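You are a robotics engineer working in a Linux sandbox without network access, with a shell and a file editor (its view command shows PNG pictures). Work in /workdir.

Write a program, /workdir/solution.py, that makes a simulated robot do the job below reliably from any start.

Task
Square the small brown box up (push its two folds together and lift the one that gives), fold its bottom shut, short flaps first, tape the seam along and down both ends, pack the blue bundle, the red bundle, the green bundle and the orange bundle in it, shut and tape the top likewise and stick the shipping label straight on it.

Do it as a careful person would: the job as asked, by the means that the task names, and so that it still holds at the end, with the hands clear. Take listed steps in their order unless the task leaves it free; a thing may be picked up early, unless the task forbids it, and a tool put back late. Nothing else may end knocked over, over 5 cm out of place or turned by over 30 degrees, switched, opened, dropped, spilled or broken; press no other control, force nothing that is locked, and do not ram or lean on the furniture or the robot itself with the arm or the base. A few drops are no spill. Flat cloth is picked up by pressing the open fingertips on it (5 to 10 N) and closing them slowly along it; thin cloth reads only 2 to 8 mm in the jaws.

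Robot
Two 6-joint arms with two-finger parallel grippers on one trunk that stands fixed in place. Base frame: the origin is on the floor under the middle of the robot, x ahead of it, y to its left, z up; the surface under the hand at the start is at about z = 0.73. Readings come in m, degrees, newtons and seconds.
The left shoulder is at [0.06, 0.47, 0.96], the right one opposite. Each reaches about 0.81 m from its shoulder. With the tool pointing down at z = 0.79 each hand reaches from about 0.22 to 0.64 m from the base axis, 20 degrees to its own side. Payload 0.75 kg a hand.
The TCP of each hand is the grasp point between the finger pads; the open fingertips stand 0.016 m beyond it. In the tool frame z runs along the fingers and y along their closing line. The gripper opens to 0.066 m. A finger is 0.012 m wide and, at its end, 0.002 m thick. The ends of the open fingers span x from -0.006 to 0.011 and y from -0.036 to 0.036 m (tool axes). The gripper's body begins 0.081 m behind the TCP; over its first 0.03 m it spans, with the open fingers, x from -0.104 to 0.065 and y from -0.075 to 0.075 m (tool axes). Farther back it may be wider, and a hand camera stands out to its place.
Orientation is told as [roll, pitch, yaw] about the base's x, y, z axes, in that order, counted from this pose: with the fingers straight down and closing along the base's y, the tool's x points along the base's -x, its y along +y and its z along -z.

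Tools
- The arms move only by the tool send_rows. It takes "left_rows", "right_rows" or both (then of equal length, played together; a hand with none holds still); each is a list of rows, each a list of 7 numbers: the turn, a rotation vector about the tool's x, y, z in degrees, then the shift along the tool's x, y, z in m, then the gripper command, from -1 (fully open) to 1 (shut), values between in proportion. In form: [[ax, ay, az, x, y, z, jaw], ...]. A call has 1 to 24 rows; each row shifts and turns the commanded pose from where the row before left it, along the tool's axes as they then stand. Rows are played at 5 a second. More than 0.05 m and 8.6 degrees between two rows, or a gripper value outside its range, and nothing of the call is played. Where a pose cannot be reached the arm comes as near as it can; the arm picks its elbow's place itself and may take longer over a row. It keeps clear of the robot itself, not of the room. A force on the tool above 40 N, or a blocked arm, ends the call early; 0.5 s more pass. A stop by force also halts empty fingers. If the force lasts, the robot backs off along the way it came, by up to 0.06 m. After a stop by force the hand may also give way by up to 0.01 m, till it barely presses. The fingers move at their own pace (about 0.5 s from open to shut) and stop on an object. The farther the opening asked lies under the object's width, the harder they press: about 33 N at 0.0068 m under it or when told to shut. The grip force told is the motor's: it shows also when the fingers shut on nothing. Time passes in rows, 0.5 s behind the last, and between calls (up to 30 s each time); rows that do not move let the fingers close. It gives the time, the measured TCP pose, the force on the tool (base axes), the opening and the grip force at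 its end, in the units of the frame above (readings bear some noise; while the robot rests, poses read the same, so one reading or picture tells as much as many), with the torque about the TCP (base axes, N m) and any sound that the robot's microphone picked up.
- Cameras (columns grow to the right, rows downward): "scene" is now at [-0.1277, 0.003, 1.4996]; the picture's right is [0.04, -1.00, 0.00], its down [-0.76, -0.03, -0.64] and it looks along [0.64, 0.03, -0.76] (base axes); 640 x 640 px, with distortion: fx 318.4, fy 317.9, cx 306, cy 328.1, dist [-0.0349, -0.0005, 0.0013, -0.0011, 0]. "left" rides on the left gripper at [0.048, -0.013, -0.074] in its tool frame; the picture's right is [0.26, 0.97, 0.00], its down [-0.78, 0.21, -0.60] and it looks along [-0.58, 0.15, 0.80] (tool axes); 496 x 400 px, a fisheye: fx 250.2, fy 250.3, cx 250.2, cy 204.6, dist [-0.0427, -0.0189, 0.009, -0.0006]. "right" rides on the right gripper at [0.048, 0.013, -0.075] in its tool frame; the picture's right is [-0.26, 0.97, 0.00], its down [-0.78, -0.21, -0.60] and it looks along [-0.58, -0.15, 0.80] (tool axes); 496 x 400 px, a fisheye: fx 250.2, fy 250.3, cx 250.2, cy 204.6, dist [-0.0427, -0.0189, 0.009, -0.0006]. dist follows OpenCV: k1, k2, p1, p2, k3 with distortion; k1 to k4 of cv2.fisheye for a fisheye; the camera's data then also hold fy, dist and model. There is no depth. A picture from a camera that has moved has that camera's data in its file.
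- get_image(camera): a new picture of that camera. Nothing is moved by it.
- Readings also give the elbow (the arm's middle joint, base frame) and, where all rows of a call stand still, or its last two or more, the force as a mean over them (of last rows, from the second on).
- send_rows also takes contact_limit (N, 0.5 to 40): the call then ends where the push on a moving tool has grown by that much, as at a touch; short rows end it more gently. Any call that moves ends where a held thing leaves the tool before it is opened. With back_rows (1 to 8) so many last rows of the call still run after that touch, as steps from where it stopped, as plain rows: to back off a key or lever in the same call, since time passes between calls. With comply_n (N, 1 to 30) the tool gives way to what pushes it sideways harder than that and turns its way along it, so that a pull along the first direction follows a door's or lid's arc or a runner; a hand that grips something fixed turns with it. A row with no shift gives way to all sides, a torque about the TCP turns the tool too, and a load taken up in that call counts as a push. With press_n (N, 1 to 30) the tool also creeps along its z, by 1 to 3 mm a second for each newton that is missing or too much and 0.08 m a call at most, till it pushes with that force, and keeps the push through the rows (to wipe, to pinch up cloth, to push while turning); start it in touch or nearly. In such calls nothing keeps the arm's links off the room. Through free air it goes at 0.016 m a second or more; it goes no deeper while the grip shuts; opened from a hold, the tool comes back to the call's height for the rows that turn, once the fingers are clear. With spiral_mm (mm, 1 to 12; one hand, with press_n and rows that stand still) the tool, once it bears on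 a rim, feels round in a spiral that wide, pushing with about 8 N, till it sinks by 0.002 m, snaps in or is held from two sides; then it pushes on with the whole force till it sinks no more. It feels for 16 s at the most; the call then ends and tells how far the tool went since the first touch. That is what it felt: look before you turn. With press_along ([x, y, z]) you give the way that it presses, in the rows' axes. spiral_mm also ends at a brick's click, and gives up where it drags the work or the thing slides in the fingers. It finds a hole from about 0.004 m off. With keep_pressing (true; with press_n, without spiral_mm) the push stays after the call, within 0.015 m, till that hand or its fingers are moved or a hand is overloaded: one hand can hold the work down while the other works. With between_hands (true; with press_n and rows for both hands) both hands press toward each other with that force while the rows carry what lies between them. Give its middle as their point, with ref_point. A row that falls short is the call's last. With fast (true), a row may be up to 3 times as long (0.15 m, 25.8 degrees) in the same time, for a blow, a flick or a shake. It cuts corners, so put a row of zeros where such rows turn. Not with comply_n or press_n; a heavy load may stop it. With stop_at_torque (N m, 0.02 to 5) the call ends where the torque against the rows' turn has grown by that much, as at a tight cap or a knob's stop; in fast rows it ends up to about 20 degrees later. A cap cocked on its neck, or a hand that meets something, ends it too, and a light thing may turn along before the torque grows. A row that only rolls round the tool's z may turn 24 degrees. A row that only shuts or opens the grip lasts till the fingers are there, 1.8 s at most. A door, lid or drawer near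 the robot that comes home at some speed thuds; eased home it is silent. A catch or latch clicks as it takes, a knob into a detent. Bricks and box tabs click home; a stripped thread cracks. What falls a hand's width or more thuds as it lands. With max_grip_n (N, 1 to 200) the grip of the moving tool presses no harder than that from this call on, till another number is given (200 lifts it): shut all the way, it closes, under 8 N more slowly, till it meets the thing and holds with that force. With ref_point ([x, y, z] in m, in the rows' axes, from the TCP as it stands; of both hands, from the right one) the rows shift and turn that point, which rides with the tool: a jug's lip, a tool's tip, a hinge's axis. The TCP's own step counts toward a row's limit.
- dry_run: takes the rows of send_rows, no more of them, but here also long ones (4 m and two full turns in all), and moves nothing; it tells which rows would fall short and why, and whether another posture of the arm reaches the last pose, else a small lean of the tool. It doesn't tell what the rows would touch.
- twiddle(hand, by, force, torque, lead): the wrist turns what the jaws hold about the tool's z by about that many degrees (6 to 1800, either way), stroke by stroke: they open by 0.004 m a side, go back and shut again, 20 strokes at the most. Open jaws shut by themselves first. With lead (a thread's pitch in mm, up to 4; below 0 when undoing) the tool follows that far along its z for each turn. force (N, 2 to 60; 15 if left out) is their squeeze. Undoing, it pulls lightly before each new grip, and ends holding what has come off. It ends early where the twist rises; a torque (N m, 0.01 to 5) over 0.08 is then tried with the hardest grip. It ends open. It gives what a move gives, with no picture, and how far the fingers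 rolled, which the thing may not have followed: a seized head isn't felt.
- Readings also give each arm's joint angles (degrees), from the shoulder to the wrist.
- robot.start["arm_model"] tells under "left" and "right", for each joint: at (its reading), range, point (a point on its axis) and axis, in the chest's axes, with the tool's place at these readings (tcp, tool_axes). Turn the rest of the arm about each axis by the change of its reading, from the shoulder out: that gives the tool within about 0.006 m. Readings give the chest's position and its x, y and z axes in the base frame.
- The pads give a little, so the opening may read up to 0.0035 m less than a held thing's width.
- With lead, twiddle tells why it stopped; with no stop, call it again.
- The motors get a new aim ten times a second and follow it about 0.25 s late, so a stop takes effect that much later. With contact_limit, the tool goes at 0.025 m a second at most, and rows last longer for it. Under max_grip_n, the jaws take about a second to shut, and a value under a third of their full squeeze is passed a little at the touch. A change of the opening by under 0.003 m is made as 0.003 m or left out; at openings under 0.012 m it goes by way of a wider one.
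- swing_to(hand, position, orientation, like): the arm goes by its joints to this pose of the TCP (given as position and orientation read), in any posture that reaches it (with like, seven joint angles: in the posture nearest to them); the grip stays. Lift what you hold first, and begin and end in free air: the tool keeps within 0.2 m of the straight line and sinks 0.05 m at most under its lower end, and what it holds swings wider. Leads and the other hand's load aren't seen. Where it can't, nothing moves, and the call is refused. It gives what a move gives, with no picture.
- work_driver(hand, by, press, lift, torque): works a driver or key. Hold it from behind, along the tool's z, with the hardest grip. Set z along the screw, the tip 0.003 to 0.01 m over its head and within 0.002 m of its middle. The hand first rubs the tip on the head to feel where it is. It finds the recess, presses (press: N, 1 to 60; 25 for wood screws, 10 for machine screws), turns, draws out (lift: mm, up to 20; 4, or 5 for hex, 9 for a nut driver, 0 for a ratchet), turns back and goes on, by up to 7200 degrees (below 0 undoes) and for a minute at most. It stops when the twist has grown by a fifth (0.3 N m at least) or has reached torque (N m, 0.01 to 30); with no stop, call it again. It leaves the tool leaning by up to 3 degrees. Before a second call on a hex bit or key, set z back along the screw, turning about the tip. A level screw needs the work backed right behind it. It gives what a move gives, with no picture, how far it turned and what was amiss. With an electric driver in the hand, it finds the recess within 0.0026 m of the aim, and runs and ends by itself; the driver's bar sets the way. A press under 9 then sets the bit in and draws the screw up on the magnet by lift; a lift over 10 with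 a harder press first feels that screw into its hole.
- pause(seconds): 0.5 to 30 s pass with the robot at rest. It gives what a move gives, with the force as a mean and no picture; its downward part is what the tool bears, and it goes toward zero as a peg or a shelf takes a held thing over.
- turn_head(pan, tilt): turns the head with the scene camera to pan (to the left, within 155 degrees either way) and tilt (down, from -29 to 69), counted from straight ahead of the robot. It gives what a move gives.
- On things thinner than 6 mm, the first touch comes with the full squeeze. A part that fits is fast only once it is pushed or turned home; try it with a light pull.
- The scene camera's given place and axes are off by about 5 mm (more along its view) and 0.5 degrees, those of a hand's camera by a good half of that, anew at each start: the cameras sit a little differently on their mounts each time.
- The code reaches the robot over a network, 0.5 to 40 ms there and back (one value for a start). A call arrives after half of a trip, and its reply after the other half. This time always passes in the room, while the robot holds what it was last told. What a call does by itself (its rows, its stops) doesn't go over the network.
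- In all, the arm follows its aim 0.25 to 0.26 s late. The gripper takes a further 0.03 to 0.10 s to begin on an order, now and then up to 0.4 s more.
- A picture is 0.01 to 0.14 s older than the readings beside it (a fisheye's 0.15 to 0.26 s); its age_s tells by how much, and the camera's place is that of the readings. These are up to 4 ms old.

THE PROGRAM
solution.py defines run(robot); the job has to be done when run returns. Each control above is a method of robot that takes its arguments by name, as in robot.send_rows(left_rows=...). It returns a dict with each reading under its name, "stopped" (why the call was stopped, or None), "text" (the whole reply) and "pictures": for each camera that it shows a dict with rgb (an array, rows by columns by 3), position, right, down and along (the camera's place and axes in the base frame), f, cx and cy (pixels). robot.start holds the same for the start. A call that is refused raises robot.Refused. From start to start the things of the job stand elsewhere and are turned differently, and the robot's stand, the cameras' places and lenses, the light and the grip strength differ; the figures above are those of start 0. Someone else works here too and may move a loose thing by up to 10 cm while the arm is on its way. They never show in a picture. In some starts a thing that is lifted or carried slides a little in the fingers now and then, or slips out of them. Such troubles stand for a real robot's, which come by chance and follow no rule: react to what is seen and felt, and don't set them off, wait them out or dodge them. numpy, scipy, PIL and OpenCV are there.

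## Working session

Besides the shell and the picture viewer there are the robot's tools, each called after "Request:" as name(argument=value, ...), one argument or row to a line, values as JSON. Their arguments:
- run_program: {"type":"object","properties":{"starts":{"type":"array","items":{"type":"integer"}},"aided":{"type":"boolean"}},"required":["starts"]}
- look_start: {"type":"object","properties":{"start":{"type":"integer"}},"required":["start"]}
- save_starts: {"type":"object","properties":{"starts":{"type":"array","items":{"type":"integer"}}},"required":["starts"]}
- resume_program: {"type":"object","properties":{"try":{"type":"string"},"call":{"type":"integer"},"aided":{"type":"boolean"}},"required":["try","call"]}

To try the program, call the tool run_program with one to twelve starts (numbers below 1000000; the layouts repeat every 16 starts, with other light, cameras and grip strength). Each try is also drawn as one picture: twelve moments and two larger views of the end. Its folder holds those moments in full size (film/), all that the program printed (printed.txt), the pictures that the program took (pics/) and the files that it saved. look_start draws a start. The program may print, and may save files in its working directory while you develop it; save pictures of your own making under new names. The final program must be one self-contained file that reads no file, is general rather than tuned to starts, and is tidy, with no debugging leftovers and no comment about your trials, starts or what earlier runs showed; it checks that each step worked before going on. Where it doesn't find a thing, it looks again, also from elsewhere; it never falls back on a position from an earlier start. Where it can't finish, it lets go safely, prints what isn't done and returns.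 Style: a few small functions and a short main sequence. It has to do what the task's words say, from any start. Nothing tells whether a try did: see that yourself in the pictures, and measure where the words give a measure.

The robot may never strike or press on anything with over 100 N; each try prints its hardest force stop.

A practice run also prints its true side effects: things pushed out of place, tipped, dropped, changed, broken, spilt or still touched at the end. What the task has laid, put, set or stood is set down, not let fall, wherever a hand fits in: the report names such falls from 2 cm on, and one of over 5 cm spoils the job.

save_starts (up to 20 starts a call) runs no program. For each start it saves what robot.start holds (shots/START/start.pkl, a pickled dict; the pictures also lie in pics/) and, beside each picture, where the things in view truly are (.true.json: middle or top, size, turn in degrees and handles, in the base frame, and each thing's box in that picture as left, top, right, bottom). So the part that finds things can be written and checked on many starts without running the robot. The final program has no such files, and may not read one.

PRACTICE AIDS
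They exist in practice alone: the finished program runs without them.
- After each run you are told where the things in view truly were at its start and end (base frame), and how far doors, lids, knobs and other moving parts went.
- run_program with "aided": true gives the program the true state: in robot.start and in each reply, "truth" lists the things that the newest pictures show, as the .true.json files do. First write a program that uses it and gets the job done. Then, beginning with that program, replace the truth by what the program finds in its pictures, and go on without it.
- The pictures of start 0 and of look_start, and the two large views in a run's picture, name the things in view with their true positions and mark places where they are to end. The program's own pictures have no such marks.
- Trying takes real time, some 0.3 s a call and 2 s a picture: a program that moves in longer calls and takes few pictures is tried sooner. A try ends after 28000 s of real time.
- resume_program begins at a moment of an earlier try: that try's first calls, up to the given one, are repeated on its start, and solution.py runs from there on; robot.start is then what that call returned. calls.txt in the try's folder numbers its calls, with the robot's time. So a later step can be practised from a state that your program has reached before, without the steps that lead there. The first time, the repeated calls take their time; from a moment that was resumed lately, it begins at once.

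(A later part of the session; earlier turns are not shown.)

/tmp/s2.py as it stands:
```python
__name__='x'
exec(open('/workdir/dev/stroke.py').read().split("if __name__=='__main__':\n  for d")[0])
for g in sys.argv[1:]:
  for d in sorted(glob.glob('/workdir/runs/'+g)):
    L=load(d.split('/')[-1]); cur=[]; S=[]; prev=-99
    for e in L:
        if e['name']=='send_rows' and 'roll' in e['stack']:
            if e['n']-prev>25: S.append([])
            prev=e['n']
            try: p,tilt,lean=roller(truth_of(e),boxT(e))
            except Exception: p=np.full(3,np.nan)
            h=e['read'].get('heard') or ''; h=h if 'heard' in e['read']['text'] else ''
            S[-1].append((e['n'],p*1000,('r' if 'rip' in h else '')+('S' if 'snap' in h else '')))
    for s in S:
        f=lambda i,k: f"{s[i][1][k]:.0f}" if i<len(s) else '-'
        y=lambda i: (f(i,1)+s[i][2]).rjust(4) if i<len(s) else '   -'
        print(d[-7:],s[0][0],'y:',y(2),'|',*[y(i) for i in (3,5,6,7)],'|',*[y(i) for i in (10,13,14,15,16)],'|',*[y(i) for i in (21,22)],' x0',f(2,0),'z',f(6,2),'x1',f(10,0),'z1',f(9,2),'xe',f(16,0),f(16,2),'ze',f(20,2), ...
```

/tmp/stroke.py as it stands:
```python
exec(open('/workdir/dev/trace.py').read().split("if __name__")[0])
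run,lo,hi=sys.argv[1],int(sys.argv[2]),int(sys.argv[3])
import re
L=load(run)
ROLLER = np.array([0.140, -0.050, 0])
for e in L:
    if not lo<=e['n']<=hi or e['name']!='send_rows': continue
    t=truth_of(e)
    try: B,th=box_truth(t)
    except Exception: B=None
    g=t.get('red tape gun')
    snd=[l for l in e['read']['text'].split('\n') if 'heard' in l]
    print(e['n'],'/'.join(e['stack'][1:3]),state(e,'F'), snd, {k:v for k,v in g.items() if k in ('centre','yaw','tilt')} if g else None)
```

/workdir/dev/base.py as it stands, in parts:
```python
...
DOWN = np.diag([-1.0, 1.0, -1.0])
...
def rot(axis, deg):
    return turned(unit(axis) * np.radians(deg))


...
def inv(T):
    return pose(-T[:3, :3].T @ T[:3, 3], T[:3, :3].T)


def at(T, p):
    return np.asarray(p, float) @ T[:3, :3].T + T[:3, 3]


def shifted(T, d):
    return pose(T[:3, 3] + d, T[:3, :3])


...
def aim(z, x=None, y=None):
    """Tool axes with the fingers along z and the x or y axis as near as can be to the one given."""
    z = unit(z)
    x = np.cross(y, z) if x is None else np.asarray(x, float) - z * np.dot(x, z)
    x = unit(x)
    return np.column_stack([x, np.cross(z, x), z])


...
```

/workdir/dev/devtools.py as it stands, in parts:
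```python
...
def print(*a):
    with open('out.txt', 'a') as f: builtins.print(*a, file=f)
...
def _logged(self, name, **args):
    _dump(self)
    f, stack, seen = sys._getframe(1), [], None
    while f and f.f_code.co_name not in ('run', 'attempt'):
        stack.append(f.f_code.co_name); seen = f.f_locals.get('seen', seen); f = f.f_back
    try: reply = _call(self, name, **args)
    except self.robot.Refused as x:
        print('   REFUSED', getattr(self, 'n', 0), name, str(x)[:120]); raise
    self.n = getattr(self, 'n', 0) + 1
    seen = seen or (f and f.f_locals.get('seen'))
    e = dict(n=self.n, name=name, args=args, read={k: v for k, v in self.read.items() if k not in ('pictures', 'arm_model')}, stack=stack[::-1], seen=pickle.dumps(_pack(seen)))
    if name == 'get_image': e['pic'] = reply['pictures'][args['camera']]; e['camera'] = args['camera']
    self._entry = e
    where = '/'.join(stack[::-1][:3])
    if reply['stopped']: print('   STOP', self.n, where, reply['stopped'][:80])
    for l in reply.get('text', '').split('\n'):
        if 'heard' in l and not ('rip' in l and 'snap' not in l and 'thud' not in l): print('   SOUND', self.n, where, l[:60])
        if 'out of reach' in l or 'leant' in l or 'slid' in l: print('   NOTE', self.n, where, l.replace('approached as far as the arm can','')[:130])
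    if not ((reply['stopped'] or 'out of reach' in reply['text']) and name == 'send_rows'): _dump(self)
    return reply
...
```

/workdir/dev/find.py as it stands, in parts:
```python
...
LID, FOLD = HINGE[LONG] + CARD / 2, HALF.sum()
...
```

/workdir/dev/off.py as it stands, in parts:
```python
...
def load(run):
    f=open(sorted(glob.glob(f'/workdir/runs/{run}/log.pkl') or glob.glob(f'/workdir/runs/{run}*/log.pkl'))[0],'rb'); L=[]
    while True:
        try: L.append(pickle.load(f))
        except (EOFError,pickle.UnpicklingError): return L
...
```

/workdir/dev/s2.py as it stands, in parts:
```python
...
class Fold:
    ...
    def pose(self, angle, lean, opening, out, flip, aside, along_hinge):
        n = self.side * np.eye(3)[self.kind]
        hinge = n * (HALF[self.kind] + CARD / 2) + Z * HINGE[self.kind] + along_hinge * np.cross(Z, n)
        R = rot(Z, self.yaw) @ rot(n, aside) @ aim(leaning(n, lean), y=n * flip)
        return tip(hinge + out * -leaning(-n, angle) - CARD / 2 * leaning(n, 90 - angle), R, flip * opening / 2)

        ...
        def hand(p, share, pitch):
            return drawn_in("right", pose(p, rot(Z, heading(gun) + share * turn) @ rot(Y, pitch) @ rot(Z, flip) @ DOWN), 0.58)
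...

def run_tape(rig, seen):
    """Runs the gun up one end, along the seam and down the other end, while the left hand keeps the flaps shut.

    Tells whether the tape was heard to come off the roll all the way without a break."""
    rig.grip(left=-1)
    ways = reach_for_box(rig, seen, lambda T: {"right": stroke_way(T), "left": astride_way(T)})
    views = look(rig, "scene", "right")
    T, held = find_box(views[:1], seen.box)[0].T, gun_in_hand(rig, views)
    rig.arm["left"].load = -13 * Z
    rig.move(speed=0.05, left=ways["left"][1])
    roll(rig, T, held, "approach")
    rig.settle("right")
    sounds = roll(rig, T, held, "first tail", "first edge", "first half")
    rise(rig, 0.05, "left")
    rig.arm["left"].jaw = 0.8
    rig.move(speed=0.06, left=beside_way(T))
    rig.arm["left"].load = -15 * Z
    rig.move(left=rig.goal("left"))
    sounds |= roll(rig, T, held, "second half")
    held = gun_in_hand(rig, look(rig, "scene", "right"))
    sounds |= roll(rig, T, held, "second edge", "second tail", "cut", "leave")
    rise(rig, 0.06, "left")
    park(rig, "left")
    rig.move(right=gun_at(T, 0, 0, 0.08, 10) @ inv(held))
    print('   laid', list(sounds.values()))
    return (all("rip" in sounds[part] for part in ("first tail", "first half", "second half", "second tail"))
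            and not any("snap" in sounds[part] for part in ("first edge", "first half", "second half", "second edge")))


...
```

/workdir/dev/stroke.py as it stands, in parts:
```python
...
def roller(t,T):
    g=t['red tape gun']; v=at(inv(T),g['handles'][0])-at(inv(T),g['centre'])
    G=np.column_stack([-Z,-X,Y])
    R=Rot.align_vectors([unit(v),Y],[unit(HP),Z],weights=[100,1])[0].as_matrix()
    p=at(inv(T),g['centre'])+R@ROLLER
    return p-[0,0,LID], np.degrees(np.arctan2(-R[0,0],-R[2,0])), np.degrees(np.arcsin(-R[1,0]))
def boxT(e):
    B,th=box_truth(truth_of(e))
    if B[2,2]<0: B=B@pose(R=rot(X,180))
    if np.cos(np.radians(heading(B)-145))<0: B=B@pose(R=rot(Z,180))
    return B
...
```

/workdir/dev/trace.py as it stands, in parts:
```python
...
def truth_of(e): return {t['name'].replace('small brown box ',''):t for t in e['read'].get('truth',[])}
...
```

View /tmp/m.png

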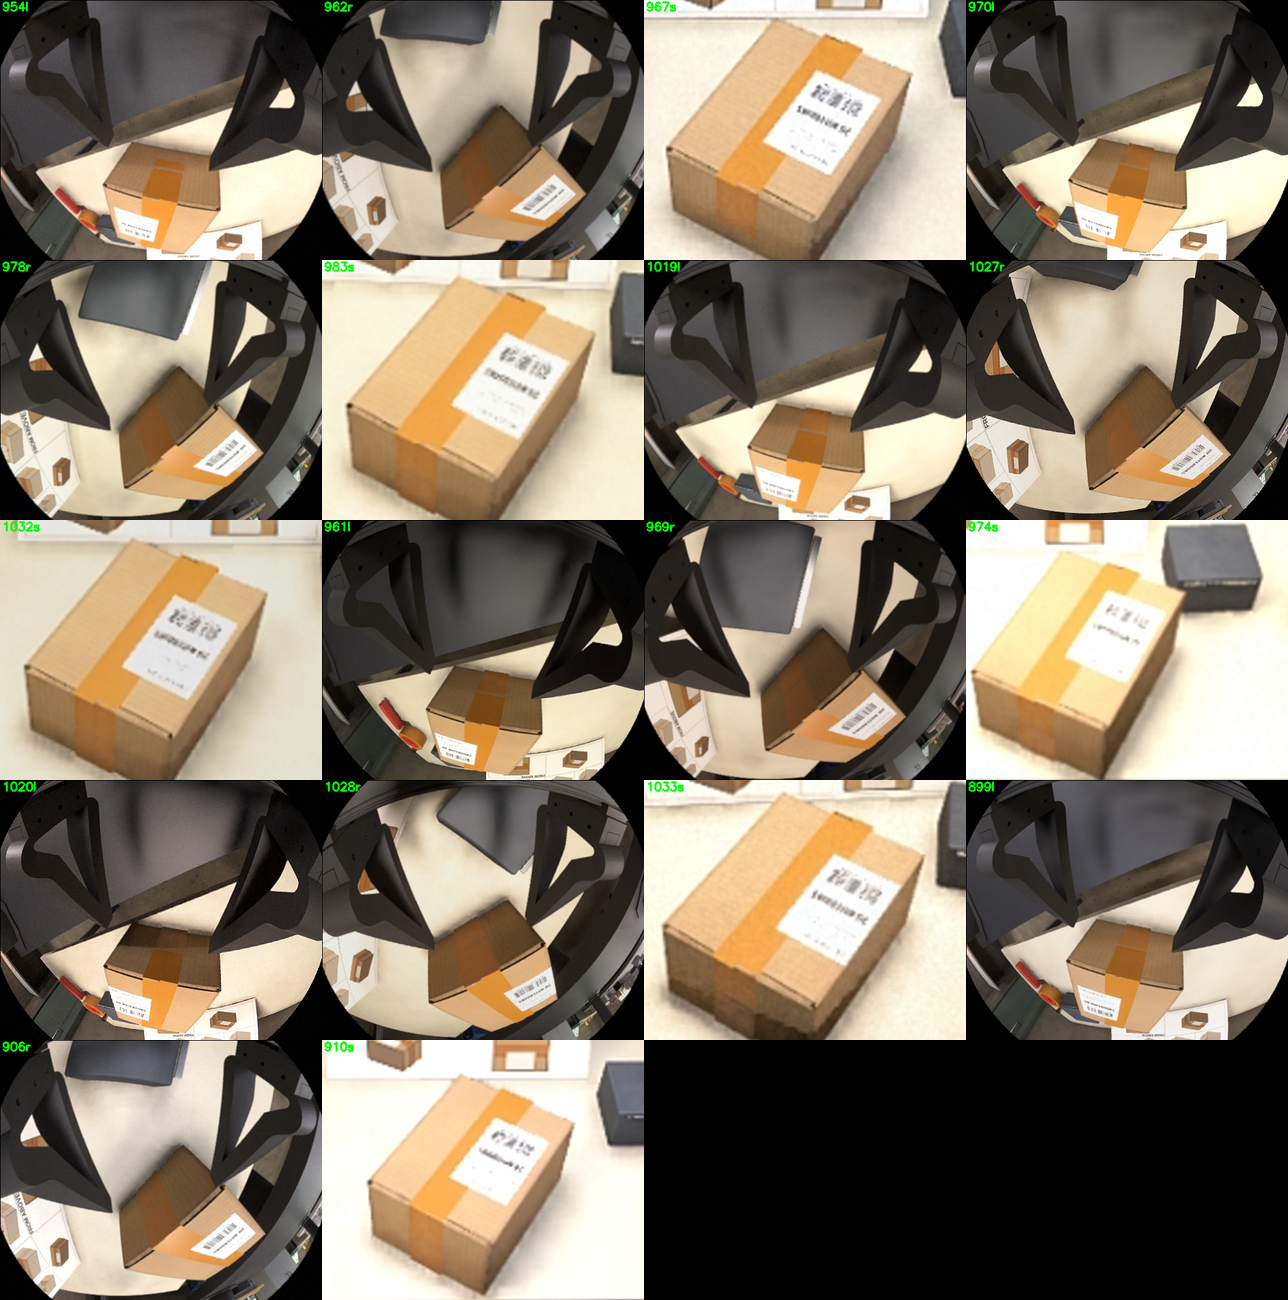

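```bash
cd /workdir; grep -h "^gun" runs/090_start81/out.txt; cat dev/stroke.py; python3 dev/stroke.py '090_start81' | sed -n '24,34p' | cut -c1-120; python3 /tmp/s2.py '090_*' | cut -c1-200
```

```text
gun 336 [ 0.5 -0.3  0.9 -1.1  0.   0.2 -2.1  0.3 -1.1 -0.4] 0.6
gun 364 [ 1.9 -0.9  1.4 -1.9  0.3  1.7  1.7  6.6  0.1 -0.3] 0.49
gun 788 [ 0.7  0.5  0.3 -1.   0.4 -0.1 -3.   2.2 -1.9 -0.4] 0.5
gun 816 [ 0.1 -0.9  0.1 -2.  -0.5 -0.1 -1.3  3.4 -0.8 -0.7] 0.4
# stroke.py RUNGLOB : true roller path (box frame, mm) of every tape stroke
exec(open('/workdir/dev/trace.py').read().split("if __name__")[0])
ROLLER = np.array([0.140, -0.050, 0]); HP=np.array([-0.0935,-0.017,0])
def roller(t,T):
    g=t['red tape gun']; v=at(inv(T),g['handles'][0])-at(inv(T),g['centre'])
    G=np.column_stack([-Z,-X,Y])
    R=Rot.align_vectors([unit(v),Y],[unit(HP),Z],weights=[100,1])[0].as_matrix()
    p=at(inv(T),g['centre'])+R@ROLLER
    return p-[0,0,LID], np.degrees(np.arctan2(-R[0,0],-R[2,0])), np.degrees(np.arcsin(-R[1,0]))
def boxT(e):
    B,th=box_truth(truth_of(e))
    if B[2,2]<0: B=B@pose(R=rot(X,180))
    if np.cos(np.radians(heading(B)-145))<0: B=B@pose(R=rot(Z,180))
    return B
if __name__=='__main__':
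  for d in sorted(glob.glob(f'/workdir/runs/{sys.argv[1]}')):
    L=load(d.split('/')[-1]); lo=int(sys.argv[2]) if len(sys.argv)>2 else 0; prev=None; k=0
    for i,e in enumerate(L):
        if e['n']<lo or e['name']!='send_rows': continue
        isroll='roll' in e['stack']; nxt=i+1<len(L) and 'roll' in L[i+1]['stack']
        if not isroll and not (nxt and 'settle' in e['stack'] or nxt and e['stack'][1]=='move' and 'right_rows' in e['args']): continue
        try: B=boxT(e); p,tilt,lean=roller(truth_of(e),B)
        except Exception as x: print(e['n'],'no truth'); continue
        if prev is None or e['n']-prev>30: print('==',d.split('/')[-1],e['n']); B0=B
        prev=e['n']; P,G=hand(e,'right'); snd=[l[7:] for l in e['read']['text'].split('\n') if 'heard' in l]
        print(e['n'],f"roller[{mm(p)}] t{tilt:.0f} l{lean:.0f} lag[{mm((P[:3,3]-G[:3,3])@B[:3,:3])}] F{np.round(np.array(e['read']['right_contact_force'])@B[:3,:3]).astype(int)}", f"box[{mm((inv(B0)@B)[:3,3])}]" if gap(B0,B)[0]>.002 else '',*snd)
368 roller[127 -14 -43] t58 l2 lag[-9 -2 -1] F[ 7 -2 -1]  snap, rip
369 roller[126 -13 -58] t58 l2 lag[-3 -0 -3] F[8 0 0] 
370 roller[126 -12 -58] t49 l2 lag[-7 -2 -2] F[13 -9 -6] 
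371 roller[126 -8 -56] t41 l1 lag[-10 -2 -2] F[11 -8 -4]  snap
372 roller[175 -10 -53] t36 l2 lag[7 2 -1] F[-1  0 -9] 
373 roller[197 -9 -51] t32 l3 lag[6 1 -1] F[-1  0 -9] 
374 roller[196 -10 45] t18 l3 lag[3 1 0] F[ 1 -1 -8] 
== 090_start81 790
790 roller[-153 -1 75] t15 l1 lag[-0 0 3] F[ 2  6 -9] 
791 roller[-155 2 26] t1 l0 lag[-3 2 4] F[ 5 10 -8] 
792 roller[-151 6 -42] t-9 l-1 lag[-2 3 2] F[ 5  5 -4] 
start71 331 y:   -1 |  -4r   2r   6r    1 |   0r   3r   4r   6r   2r |   3r    0  x0 -152 z -10 x1 -95 z1 23 xe 108 13 ze -15 -53
start71 807 y:    2 |  -1r   8r   7r    5 |   3r   6r   4r   4r   1r |  -4r   -7  x0 -152 z -12 x1 -97 z1 20 xe 106 13 ze -15 -54
start72 356 y:   -0 |  -6r  -6r  -3r   -6 |  -6r  -6r  -7r  -5r -11r |  -0r  -1r  x0 -153 z -8 x1 -100 z1 24 xe 107 13 ze -14 -43
start72 854 y:    1 |  -3r  -3r  -2r   -5 |  -5r  -1r  -4r  -2r  -6r |  -0r  -4r  x0 -154 z -8 x1 -101 z1 24 xe 106 13 ze -13 -47
start73 395 y:    0 |  -6r  -0r   1r   -1 |  -2r  -0r  -4r  -1r  -1r |  -2r  -1r  x0 -153 z -11 x1 -97 z1 22 xe 119 10 ze -6 -45
start73 871 y:    1 |  -6r   3r   2r    1 |   3r   4r   4r   1r   2r |  -4r   -5  x0 -151 z -5 x1 -97 z1 24 xe 118 10 ze -12 -48
start74 339 y:    1 |  -2r   0r   3r   -1 |   0r  -0r  -1r  -3r  -4r |  -3r   -5  x0 -151 z -11 x1 -96 z1 20 xe 105 13 ze -18 -50
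start74 816 y:   -1 |  -6r   1r   4r   -3 |  -1r  -2r   1r  -3r  -1r |  -4r   -4  x0 -152 z -9 x1 -96 z1 20 xe 120 6 ze -14 -52
start75 337 y:   -1 |  -5r  -4r  -2r   -9 |  -9r  -8r  -5r  -5r  -7r |   3r   6r  x0 -152 z -6 x1 -101 z1 23 xe 107 13 ze -20 -51
start75 795 y:    1 |  -6r  -4r  -2r   -4 |  -4r  -0r   0r   2r   1r |    5   4r  x0 -155 z -9 x1 -102 z1 21 xe 105 13 ze -17 -48
start76 311 y:    2 |  -2r   1r   5r    2 |   3r   4r   2r   0r   3r |  -2r   -3  x0 -153 z -7 x1 -98 z1 24 xe 123 3 ze -13 -50
start76 794 y:    3 |  -5r   1r   1r    3 |   2r   3r   2r   4r  -1r |  -1r   -4  x0 -151 z -11 x1 -101 z1 20 xe 108 13 ze -17 -56
start77 323 y:   -6 | -10r  -8r  -3r   -7 | -11r  -6r  -8r  -7r  -8r |   -7  -6r  x0 -155 z -9 x1 -105 z1 23 xe 108 13 ze -18 -48
start77 849 y:    4 |  -2r   1r   2r    1 |   2r   3r   3r   2r   2r |   4r   3r  x0 -152 z -8 x1 -98 z1 24 xe 108 13 ze -10 -48
start78 357 y:    3 |  -3r  -4r  -0r   -5 | -11r  -7r -10r  -8r -12r |   2r   3r  x0 -157 z -11 x1 -100 z1 21 xe 102 13 ze -20 -49
start78 817 y:    5 |  -5r   1r   0r   -1 |  -4r   1r   4r   3r   2r |   -1  -3r  x0 -153 z -10 x1 -99 z1 20 xe 109 13 ze -15 -46
start79 295 y:    2 |  -2r  -1r  -0r   -3 |  -4r  -2r  -2r   2r  -1r |   4r   3r  x0 -151 z -6 x1 -103 z1 24 xe 105 13 ze -19 -50
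start79 742 y:    3 |   2r   3r   4r   -1 |  -1r   3r   4r   4r   4r |   2r  -1r  x0 -156 z -9 x1 -99 z1 23 xe 106 13 ze -16 -47
start80 357 y:    1 |  -3r   3r   7r    2 |   1r   2r  -0r   2r  -3r |  -5r  -5r  x0 -147 z -9 x1 -100 z1 23 xe 106 13 ze -15 -54
start81 338 y:    1 |  -7r  -1r  -2r   -5 |  -6r  -5r  -2r  -0r  -4r | -14rS  -13  x0 -154 z -9 x1 -96 z1 14 xe 96 13 ze -29 -58
start81 790 y:    6 |  -6r   5r   4r   -1 |   1r   2r   2r  -0r  -1r |  -6r   -7  x0 -151 z -7 x1 -98 z1 24 xe 108 13 ze -13 -52
start82 311 y:    2 |  -1r   0r   2r   -2 |  -5r  -3r  -3r  -0r  -3r |   4r   3r  x0 -152 z -12 x1 -101 z1 18 xe 104 13 ze -20 -56
start82 777 y:    6 |  -2r   1r   1r   -7 |  -8r  -3r   1r  -2r  -1r |   1r    2  x0 -148 z -11 x1 -96 z1 18 xe 107 13 ze -16 -54
```

```bash
cd /workdir; cat > /tmp/z.py <<'EOF'
src=open('/workdir/dev/stroke.py').read(); exec(src[:src.index("if __name__=='__main__'")])
out=[]
for d in sorted(glob.glob('runs/090_*')+glob.glob('runs/087_*')+glob.glob('runs/086_*')):
    L=load(d.split('/')[-1]); R=[]; 
    g=[l.replace('[',' ').replace(']',' ').split()[1:] for l in open(d+'/out.txt') if l.startswith('gun')]; g={int(x[0]):list(map(float,x[1:])) for x in g}
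    for i,e in enumerate(L):
        if e['name']=='get_image' and e['camera']=='right' and 'run_tape' in e['stack'] and 'roll' in L[i-3]['stack']:
            def st(k):
                x=L[i+k]; B=boxT(x); p,tilt,lean=roller(truth_of(x),B); P,G=hand(x,'right'); return p*1000,(P[:3,3]-G[:3,3])@B[:3,:3]*1000
            try:
                a,b,c,d2,e1,e2,e3=st(-5),st(-4),st(-3),st(1),st(2),st(3),st(5)
                out.append([a[1][2],b[1][2],c[1][2],b[0][0],c[0][0],c[0][2],d2[0][2],e1[0][2],e2[0][2],e2[0][0],e3[0][2],e2[0][1],*g[e['n']][6:9]])
            except Exception as x: print(d,x)
A=np.array(out); np.save('/tmp/z.npy',A)
print('lagz50 lagz105 lagz110 x105 x110 z110 | z(18) z(-6) zcontact xcontact zend y | px pz pitch')
print(A.mean(0).round(1)); print(A.std(0).round(1)); print(np.corrcoef(A.T)[8].round(2)); print(A[np.argsort(A[:,8])][[0,1,2,3,4,5,-4,-3,-2,-1]].round().astype(int),len(A))
EOF
python3 /tmp/z.py
```

```text
lagz50 lagz105 lagz110 x105 x110 z110 | z(18) z(-6) zcontact xcontact zend y | px pz pitch
[  3.1   1.7   0.1 107.8 117.5  17.6  13.   -9.2 -12.7 126.6 -47.4  -0.1  -1.1   2.9   0.9]
[ 1.8  3.7  1.8  6.6  2.9  2.2  5.7  8.7  9.4  2.  14.7  3.3  2.4  2.   2.5]
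[-0.2  -0.13 -0.    0.06 -0.01  0.11  0.89  0.97  1.   -0.89  0.87  0.26 -0.12  0.14 -0.14]
[[ 11   9   1  96 117  11   2 -23 -29 127 -58  -7   2   7   0]
 [  4   3  -2  99 116  14  12 -14 -21 127 -49   0  -1   5   0]
 [  5   4  -1 104 117  15  10 -15 -20 127 -56   5   0   4   3]
 [  1   1  -2 107 122  16   9 -17 -20 127 -57  -4   2   0   0]
 [  5   5  -2 102 117  14   9 -13 -20 128 -49   2  -4   3   3]
 [  5   4   1 108 119  18  11 -15 -20 128 -55  -4  -1   3   1]
 [  2 -10   0 125 124  17  13  -5  -6 127 -43   6  -3   4  -2]
 [  5   5   1 110 122  16  14  -3  -5 126 -47  -2  -4   7  -6]
 [  2   2   4 104 115  22  18   1   3 124   6  -1  -5   6   0]
 [  2   2  -2 102 115  16  53  54  54 111  54   8  -2   4   0]] 68
```

```bash
cd /workdir; cat > /tmp/z.py <<'EOF'
src=open('/workdir/dev/stroke.py').read(); exec(src[:src.index("if __name__=='__main__'")])
GUN_GRIP = pose([-0.046, -0.017, -0.004], rot(Y, -45) @ rot(Z, 180) @ DOWN)
GUN_HELD = pose([0.035, -0.017, 0.038], aim([0.782, 0, -0.623], y=-Y)); RO=np.array([.142,-.047,0])
out=[]
for d in sorted(glob.glob('runs/090_*')+glob.glob('runs/087_*')+glob.glob('runs/086_*')):
    L=load(d.split('/')[-1]); R=[]; 
    g=[l.replace('[',' ').replace(']',' ').split()[1:] for l in open(d+'/out.txt') if l.startswith('gun')]; g={int(x[0]):np.array(list(map(float,x[1:11])))/([1e3]*8+[1,1]) for x in g}
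    for i,e in enumerate(L):
        if e['name']=='get_image' and e['camera']=='right' and 'run_tape' in e['stack'] and 'roll' in L[i-3]['stack']:
            def st(k):
                x=L[i+k]; B=boxT(x); p,tilt,lean=roller(truth_of(x),B); P,G=hand(x,'right'); return p*1000,(P[:3,3]-G[:3,3])@B[:3,:3]*1000,P,B
            p=g[e['n']]; T=hand(e,'right')[0]
            held=inv(T)@shifted(T,p[:3])@pose([p[6],0,p[7]],rot(Y,p[8]))@GUN_HELD@pose(GUN_GRIP[:3,3],rot(Z,p[9]))@pose(-GUN_GRIP[:3,3])
            a,c,e2,e3=st(-5),st(-3),st(3),st(5)
            if e2[0][2]>0: continue
            out.append([a[1][2],(at(inv(a[3])@a[2]@held,RO)[2]-LID)*1000,(at(inv(c[3])@c[2]@held,RO)[2]-LID)*1000-c[0][2],e2[0][2],e3[0][2]])
A=np.array(out)
print('lagz50 z2 err2 zcontact zend'); print(A.mean(0).round(1)); print(A.std(0).round(1)); print(np.corrcoef(A.T).round(2)); print(A[np.argsort(A[:,3])][[0,1,2,3,-2,-1]].round().astype(int),len(A))
for k in (0,1): c=np.polyfit(A[:,k],A[:,3],1); r=A[:,3]-np.polyval(c,A[:,k]); print(c.round(2),r.std().round(1),r.min().round(),r.max().round())
EOF
python3 /tmp/z.py
```

```text
lagz50 z2 err2 zcontact zend
[  3.1  11.5  -1.1 -13.9 -49.8]
[1.8 1.4 1.6 4.4 4.1]
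[[ 1.    0.27  0.27 -0.29 -0.35]
 [ 0.27  1.    0.95 -0.48 -0.35]
 [ 0.27  0.95  1.   -0.42 -0.33]
 [-0.29 -0.48 -0.42  1.    0.34]
 [-0.35 -0.35 -0.33  0.34  1.  ]]
[[ 11  15   2 -29 -58]
 [  4  11  -2 -21 -49]
 [  5  13   0 -20 -56]
 [  1  11  -1 -20 -57]
 [  2  11  -1  -6 -43]
 [  5  10  -2  -5 -47]] 66
[ -0.72 -11.7 ] 4.2 -9.0 10.0
[-1.45  2.77] 3.9 -11.0 8.0
```

```bash
cd /workdir; wc -l dev/*.py | tail -20; sed -n 300,520p dev/s2.py
```

```text
   180 dev/find.py
    36 dev/layouts.py
    11 dev/lint.py
    50 dev/main.py
    18 dev/mont.py
   271 dev/motion.py
    45 dev/off.py
    29 dev/reach.py
   323 dev/s1.py
   630 dev/s2.py
     8 dev/see.py
    19 dev/slides.py
   244 dev/steps.py
    26 dev/stroke.py
     9 dev/t1.py
     5 dev/t2.py
     5 dev/t3.py
    48 dev/trace.py
   185 dev/vision.py
  2429 total
    def way(turn):
        T = gun @ pose(GUN_GRIP[:3, 3], rot(Z, turn) @ GUN_GRIP[:3, :3])
        return [pose(T[:3, 3] + height * Z, rot(gun[:3, 1], -pitch) @ T[:3, :3]) for height, pitch in ((0.21, 30), (0.08, 0), (0, 0))]
    return easiest("right", map(way, (0, 3, -3, 6, -6)), 4)


def tail_way(gun, home):
    """The right hand's way with the gun's tail: up till the gun hangs, round, and back down from where its nose belongs.

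    A gun that stands on edge is tipped at the end."""
    def way(goal, lean, flip):
        def hand(p, share, pitch):
            return drawn_in("right", pose(p, rot(Z, heading(gun) + share * turn) @ rot(Y, pitch) @ rot(Z, flip) @ DOWN), 0.58)
        turn = wrap(heading(goal) - heading(gun) + 180 * flipped)
        poses = [pose(tail + z * Z, hand(tail, 0, lean)[:3, :3]) for z in (0.06, 0)] + [hand(tail + 0.15 * Z, 0, lean)]
        poses += [hand([0.4, goal[1, 3], TABLE + 0.34], share, 0) for share in np.linspace(0, 1, 5)]
        poses += [hand(at(goal, GUN_TAIL + 0.272 * (X - rot(Y, angle) @ X) + [-0.02, 0, lift]), 1, (8 + angle / 3) * (1 if flipped else -1))
                  for angle, lift in ((90, 0.03), (90, 0), (70, 0), (50, 0), (30, 0), (15, 0), (2, 0))]
        return poses + [pose(poses[-1][:3, 3], rot(goal[:3, 0], -50 * round(gun[2, 1])) @ poses[-1][:3, :3])]
    tail, flipped = np.maximum(at(gun, GUN_TAIL), [-1, -1, TABLE + 0.022]), gun[2, 2] < -0.5
    return easiest("right", (way(slid(home, 0, 0, aside), lean, flip) for aside in (0, 20, -20) for lean in (0, 15, -15, 30, -30) for flip in (0, 180)), 6)


def right_gun(rig, gun, home):
    """Lays a gun that has fallen badly back in its place."""
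    way = tail_way(gun, home)
    rig.enter("right", way)
    rig.settle("right")
    rig.move(speed=0.06, right=way[1])
    rig.grip(right=1)
    rig.arm["right"].load = 3 * Z
    rig.move(speed=0.08, right=way[2:9])
    rig.call("pause", seconds=2)
    rig.relax("right")
    rig.move(speed=0.08, right=way[9:])
    release(rig, "right")


def take_gun(rig, seen):
    """Picks the gun up by its handle."""
    arm = rig.arm["right"]
    rig.grip(right=-1)
    for _ in range(4):
        park(rig, "right")
        found = seek(rig, "tape gun", find_gun, right=SURVEY)
        way = gun_way(found)
        if found[2, 2] < 0.9 or branch("right", way)[0] < 0:
            right_gun(rig, found, seen.gun)
            rig.grip(right=-1)
            continue
        rig.enter("right", way)
        rig.move(right=way[1])
        gun, share = place_of(look(rig, "right", "scene"), {"red": HANDLE + HUB}, found, 0.12, 30, 0.008)
        print('   hover gun', round(share, 2))
        if share > 0.35 and near(gun, found, 0.02, 6):
            T = shifted(way[2], at(gun, GUN_GRIP[:3, 3]) - way[2][:3, 3])
            rig.move(speed=0.06, right=T)
            rig.settle("right")
            rig.grip(right=1)
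            require(0.015 < rig.opening("right") < 0.026, "the tape gun was missed")
            seen.gun, seen.gun_out = seen.gun if seen.gun_out else gun, True
            arm.load, arm.held, arm.home = 4 * Z, at(GUN_HELD, rim(GUN)), gun_way(seen.gun)
            return rig.move(speed=0.05, right=shifted(T, 0.09 * Z))
    raise Failed("the tape gun could not be taken")


def gun_in_hand(rig, views):
    """The gun's pose from the right hand; the hand and its camera may be a little off their places."""
    def gun(p):
        turned_in_grip = pose(GUN_GRIP[:3, 3], rot(Z, p[9])) @ pose(-GUN_GRIP[:3, 3])
        return shifted(T, p[:3]) @ pose([p[6], 0, p[7]], rot(Y, p[8])) @ GUN_HELD @ turned_in_grip

    def cameras(p):
        return [shifted(view.T, p[:3] + p[3:6]) if view.name in HANDS else view.T for view in views]
    T = rig.pose("right")
    p, share = fit(lambda p: {"red": placed(gun(p), HANDLE + HUB), "orange": placed(gun(p), ROLL)},
                   [0.003] * 6 + [0.006, 0.006, 5, 3], views, (30, 20, 10, 5, 3, 2), cameras)
    print('gun', rig.n, np.round(p*([1e3]*8+[1,1]),1), round(share,2))
    require(share > 0.2 and near(gun(p), T @ GUN_HELD, 0.03, 14), "the tape gun has slid in the fingers")
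    return inv(T) @ gun(p)


def astride_way(T):
    return [T @ tip([0.085, 0, LID + z], aim(leaning(X, 25), x=X)) for z in (0.08, -0.002)]


def beside_way(T):
    def way(flip, aside):
        R = rot(Y, aside) @ aim(leaning(-Y, 27), y=flip * Y)
        return [T @ tip([x, -0.07, LID + z], R) for x, z in ((0.085, 0.04), (0.05, 0.02), (0.05, 0))]
    return easiest("left", (way(flip, aside) for aside in (10, 15, 20) for flip in (-1, 1)))


def stroke_way(T):
    return [gun_at(T, *p[:4]) @ inv(GUN_HELD) for part in STROKE.values() for p in part]


def taping_room(seen, T):
    """How far the box may be off this place and still have both ends in reach, stand on the table and be clear of the label's feeder."""
    way, taken, far = stroke_way(T), [(pose(), HALF + CARD)], np.linalg.norm((T[:3, 3] - shoulder("left"))[:2])
    if T[2, 3] < TABLE + 0.1:
        way.append(T @ SPANNER.pose(*SPAN_FOLD[0], *SPANNER.choices[0]))
        taken.append((pose(-0.15 * X), [0.04, 0.03]))
        far += 0.01
    else:
        way.append(T @ Fold(SHORT, -1, OVER_FOLD, []).pose(*OVER_FOLD[0], *OVER_CHOICES[1]))
    wrists = np.array([at(G, -HAND_LENGTH * Z) for G in way])
    return min(0.602 - np.linalg.norm(wrists - shoulder("right"), axis=1).max(), wrists[:, 0].min() + 0.075, 0.67 - far,
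               at(T, HALF[0] * X)[0] - seen.table[0] + 0.01, spacing(rim(placed(seen.label, FEEDER)), placed(T, taken)))


def stand_for_tape(rig, seen):
    depth = LID if seen.box.lower.min() > 45 else TUBE
    places = (resting(*p, 0, depth) for p in corners(np.arange(0.34, 0.43, 0.01), np.arange(-0.1, 0.01, 0.01), range(139, 156, 3)))
    if not upright(seen.box) or taping_room(seen, seen.box.T) < 0:
        stand(rig, seen, max(places, key=lambda T: taping_room(seen, T)), lambda T: taping_room(seen, T) > 0)


def roll(rig, T, held, *parts):
    """Leads the roller through parts of the stroke, on a wall as much farther as the gun gives; tells what was heard in each."""
    sounds, give = {}, 0
    for part in parts:
        rig.heard = ""
        for x, y, z, tilt, ahead, up, speed in STROKE[part]:
            give *= abs(ahead) > 5
            rig.arm["right"].load = T[:3, :3] @ [ahead, 0, up]
            rig.move(speed=speed, spin=20, right=gun_at(T, x + give, y, z, tilt) @ inv(held))
            miss = (rig.pose("right") - rig.goal("right"))[:3, 3]
            require(np.linalg.norm(miss) < 0.026, "the roller has left its way")
            give = np.clip(give + 0.7 * miss @ T[:3, 0], -0.016, 0.016)
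            if part == "cut" and "snap" in rig.heard:
                break
        sounds[part] = rig.heard
    return sounds


def run_tape(rig, seen):
    """Runs the gun up one end, along the seam and down the other end, while the left hand keeps the flaps shut.

    Tells whether the tape was heard to come off the roll all the way without a break."""
    rig.grip(left=-1)
    ways = reach_for_box(rig, seen, lambda T: {"right": stroke_way(T), "left": astride_way(T)})
    views = look(rig, "scene", "right")
    T, held = find_box(views[:1], seen.box)[0].T, gun_in_hand(rig, views)
    rig.arm["left"].load = -13 * Z
    rig.move(speed=0.05, left=ways["left"][1])
    roll(rig, T, held, "approach")
    rig.settle("right")
    sounds = roll(rig, T, held, "first tail", "first edge", "first half")
    rise(rig, 0.05, "left")
    rig.arm["left"].jaw = 0.8
    rig.move(speed=0.06, left=beside_way(T))
    rig.arm["left"].load = -15 * Z
    rig.move(left=rig.goal("left"))
    sounds |= roll(rig, T, held, "second half")
    held = gun_in_hand(rig, look(rig, "scene", "right"))
    sounds |= roll(rig, T, held, "second edge", "second tail", "cut", "leave")
    rise(rig, 0.06, "left")
    park(rig, "left")
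    rig.move(right=gun_at(T, 0, 0, 0.08, 10) @ inv(held))
    print('   laid', list(sounds.values()))
    return (all("rip" in sounds[part] for part in ("first tail", "first half", "second half", "second tail"))
            and not any("snap" in sounds[part] for part in ("first edge", "first half", "second half", "second edge")))


def return_gun(rig, seen):
    """Lays the gun back where it was borrowed; if it has slipped from the hand, it is picked up again first."""
    if seen.gun_out:
        if not rig.arm["right"].home:
            take_gun(rig, seen)
        put_back(rig, "right")
        park(rig, "right")
        require(near(seek(rig, "tape gun", find_gun, right=SURVEY), seen.gun, 0.035, 20), "the tape gun does not lie in its place")
        seen.gun_out = False


def tape_seam(rig, seen):
    if not seen.taped:
        stand_for_tape(rig, seen)
        take_gun(rig, seen)
        expect(seen, upper=SHUT)
        seen.taped = run_tape(rig, seen)
        return_gun(rig, seen)
    seen.taped &= locate(rig, seen).upper.min() > 75
    require(seen.taped, "the tape has not taken all along")


FLOOR = CARD / 2 - HINGE[SHORT]
PACKING_PLACE = resting(0.36, 0.03, 90, 0, LID)
SLOTS = ((-0.074, 15), (-0.052, 11), (0.074, -15), (0.008, 0))


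def in_box(T, x, z, lean=0.0, yaw=0.0):
    """A bundle across the box, the middle of its foot at x, its lowest edge z over the floor, its top leaning to the left."""
    R = rot(Y, lean) @ rot(Z, 90 + yaw)
    return T @ pose([x, 0, FLOOR + z + BUNDLE[1] / 2 * abs(np.sin(np.radians(lean)))] + R @ [0, 0, BUNDLE[2] / 2], R)


def stow_way(T, grip, x, lean):
    """In between the flaps slantwise, then across and down into its place."""
    def way(yaw):
        poses = [(0.01, 0.21, 0, yaw), (0.01, 0.15, 0, yaw), (0.01, 0.145, 0, 0), (0.01, 0.11, 0, 0)]
        poses += [(0.01 + 0.35 * x, 0.012, 0.4 * lean, 0), (x, 0.008, lean, 0), (x, -0.003, lean, 0)]
        return [in_box(T, *p) @ grip for p in poses]
    return easiest("left", map(way, (-50, 50)))


def bundle_in_hand(rig, colour):
    """How the left hand holds a bundle, from the outline of its cover."""
    def bundle(p):
        return pose([p[0], 0, p[1]], rot(Y, p[2])) @ inv(BUNDLE_GRIP)
    views, T = look(rig, "scene"), rig.pose("left")
    side = np.sign(at(BUNDLE_GRIP @ inv(T), views[0].T[:3, 3])[1])
    cover = [(pose([0, side * 0.0155, 0]), BUNDLE * [0.5, 0.01, 0.48])]
    p, share = fit(lambda p: {colour: placed(T @ bundle(p), cover)}, [0.006, 0.006, 8], views, (12, 8, 5, 3, 2))
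    print('   in hand', colour, np.round(p*[1e3,1e3,1],1), round(share,2))
    return inv(bundle(p)) if share > 0.5 else BUNDLE_GRIP


def pack(rig, seen, colour, slot):
    """Stands a bundle in the box; a far one is first brought nearer, so that it can be taken squarely."""
```

```bash
cd /workdir; cat dev/main.py
```

```text
def let_go(rig):
    """Frees the hands, sets down what one of them still carries, and parks them."""
    carrying = [h for h in HANDS if rig.arm[h].home and rig.opening(h) > 0.01]
    for h in carrying:
        rise(rig, 0.04, h)
    for h in HANDS:
        if h not in carrying and rig.goal(h) is not None and not near(rig.goal(h), rig.arm[h].true(PARKED), 0.01, 5):
            release(rig, h)
            park(rig, h)
    for h in carrying:
        put_back(rig, h)
        park(rig, h)


def attempt(rig, seen, step, *details):
    """Does a step; after trouble it lets go, looks at the box anew and tries again."""
    for again in range(5):
        try:
            if again:
                let_go(rig)
                locate(rig, seen)
            step(rig, seen, *details)
            return True
        except (Failed, rig.robot.Refused) as trouble:
            print(f"Trouble in {step.__name__}: {trouble}", rig.n)
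    return False


JOB = [("find the things", take_bearings),
       ("square the box up", square_up),
       ("fold its bottom shut", shut_bottom),
       ("tape its bottom", tape_seam),
       ("lay it down", lay_down),
       *((f"pack the {colour} bundle", pack, colour, slot) for colour, slot in zip(COLOURS, SLOTS)),
       ("fold its top shut", shut_top),
       ("tape its top", tape_seam),
       ("stick the label on", stick_label),
       ("lay the tape gun back", return_gun)]


def work(rig, seen, job):
    for i, (_, *step) in enumerate(job):
        if not attempt(rig, seen, *step):
            print("Not done:", "; ".join(name for name, *_ in job[i:]))
            with suppress(Failed, rig.robot.Refused):
                let_go(rig)
            return
    print("All done.")
```

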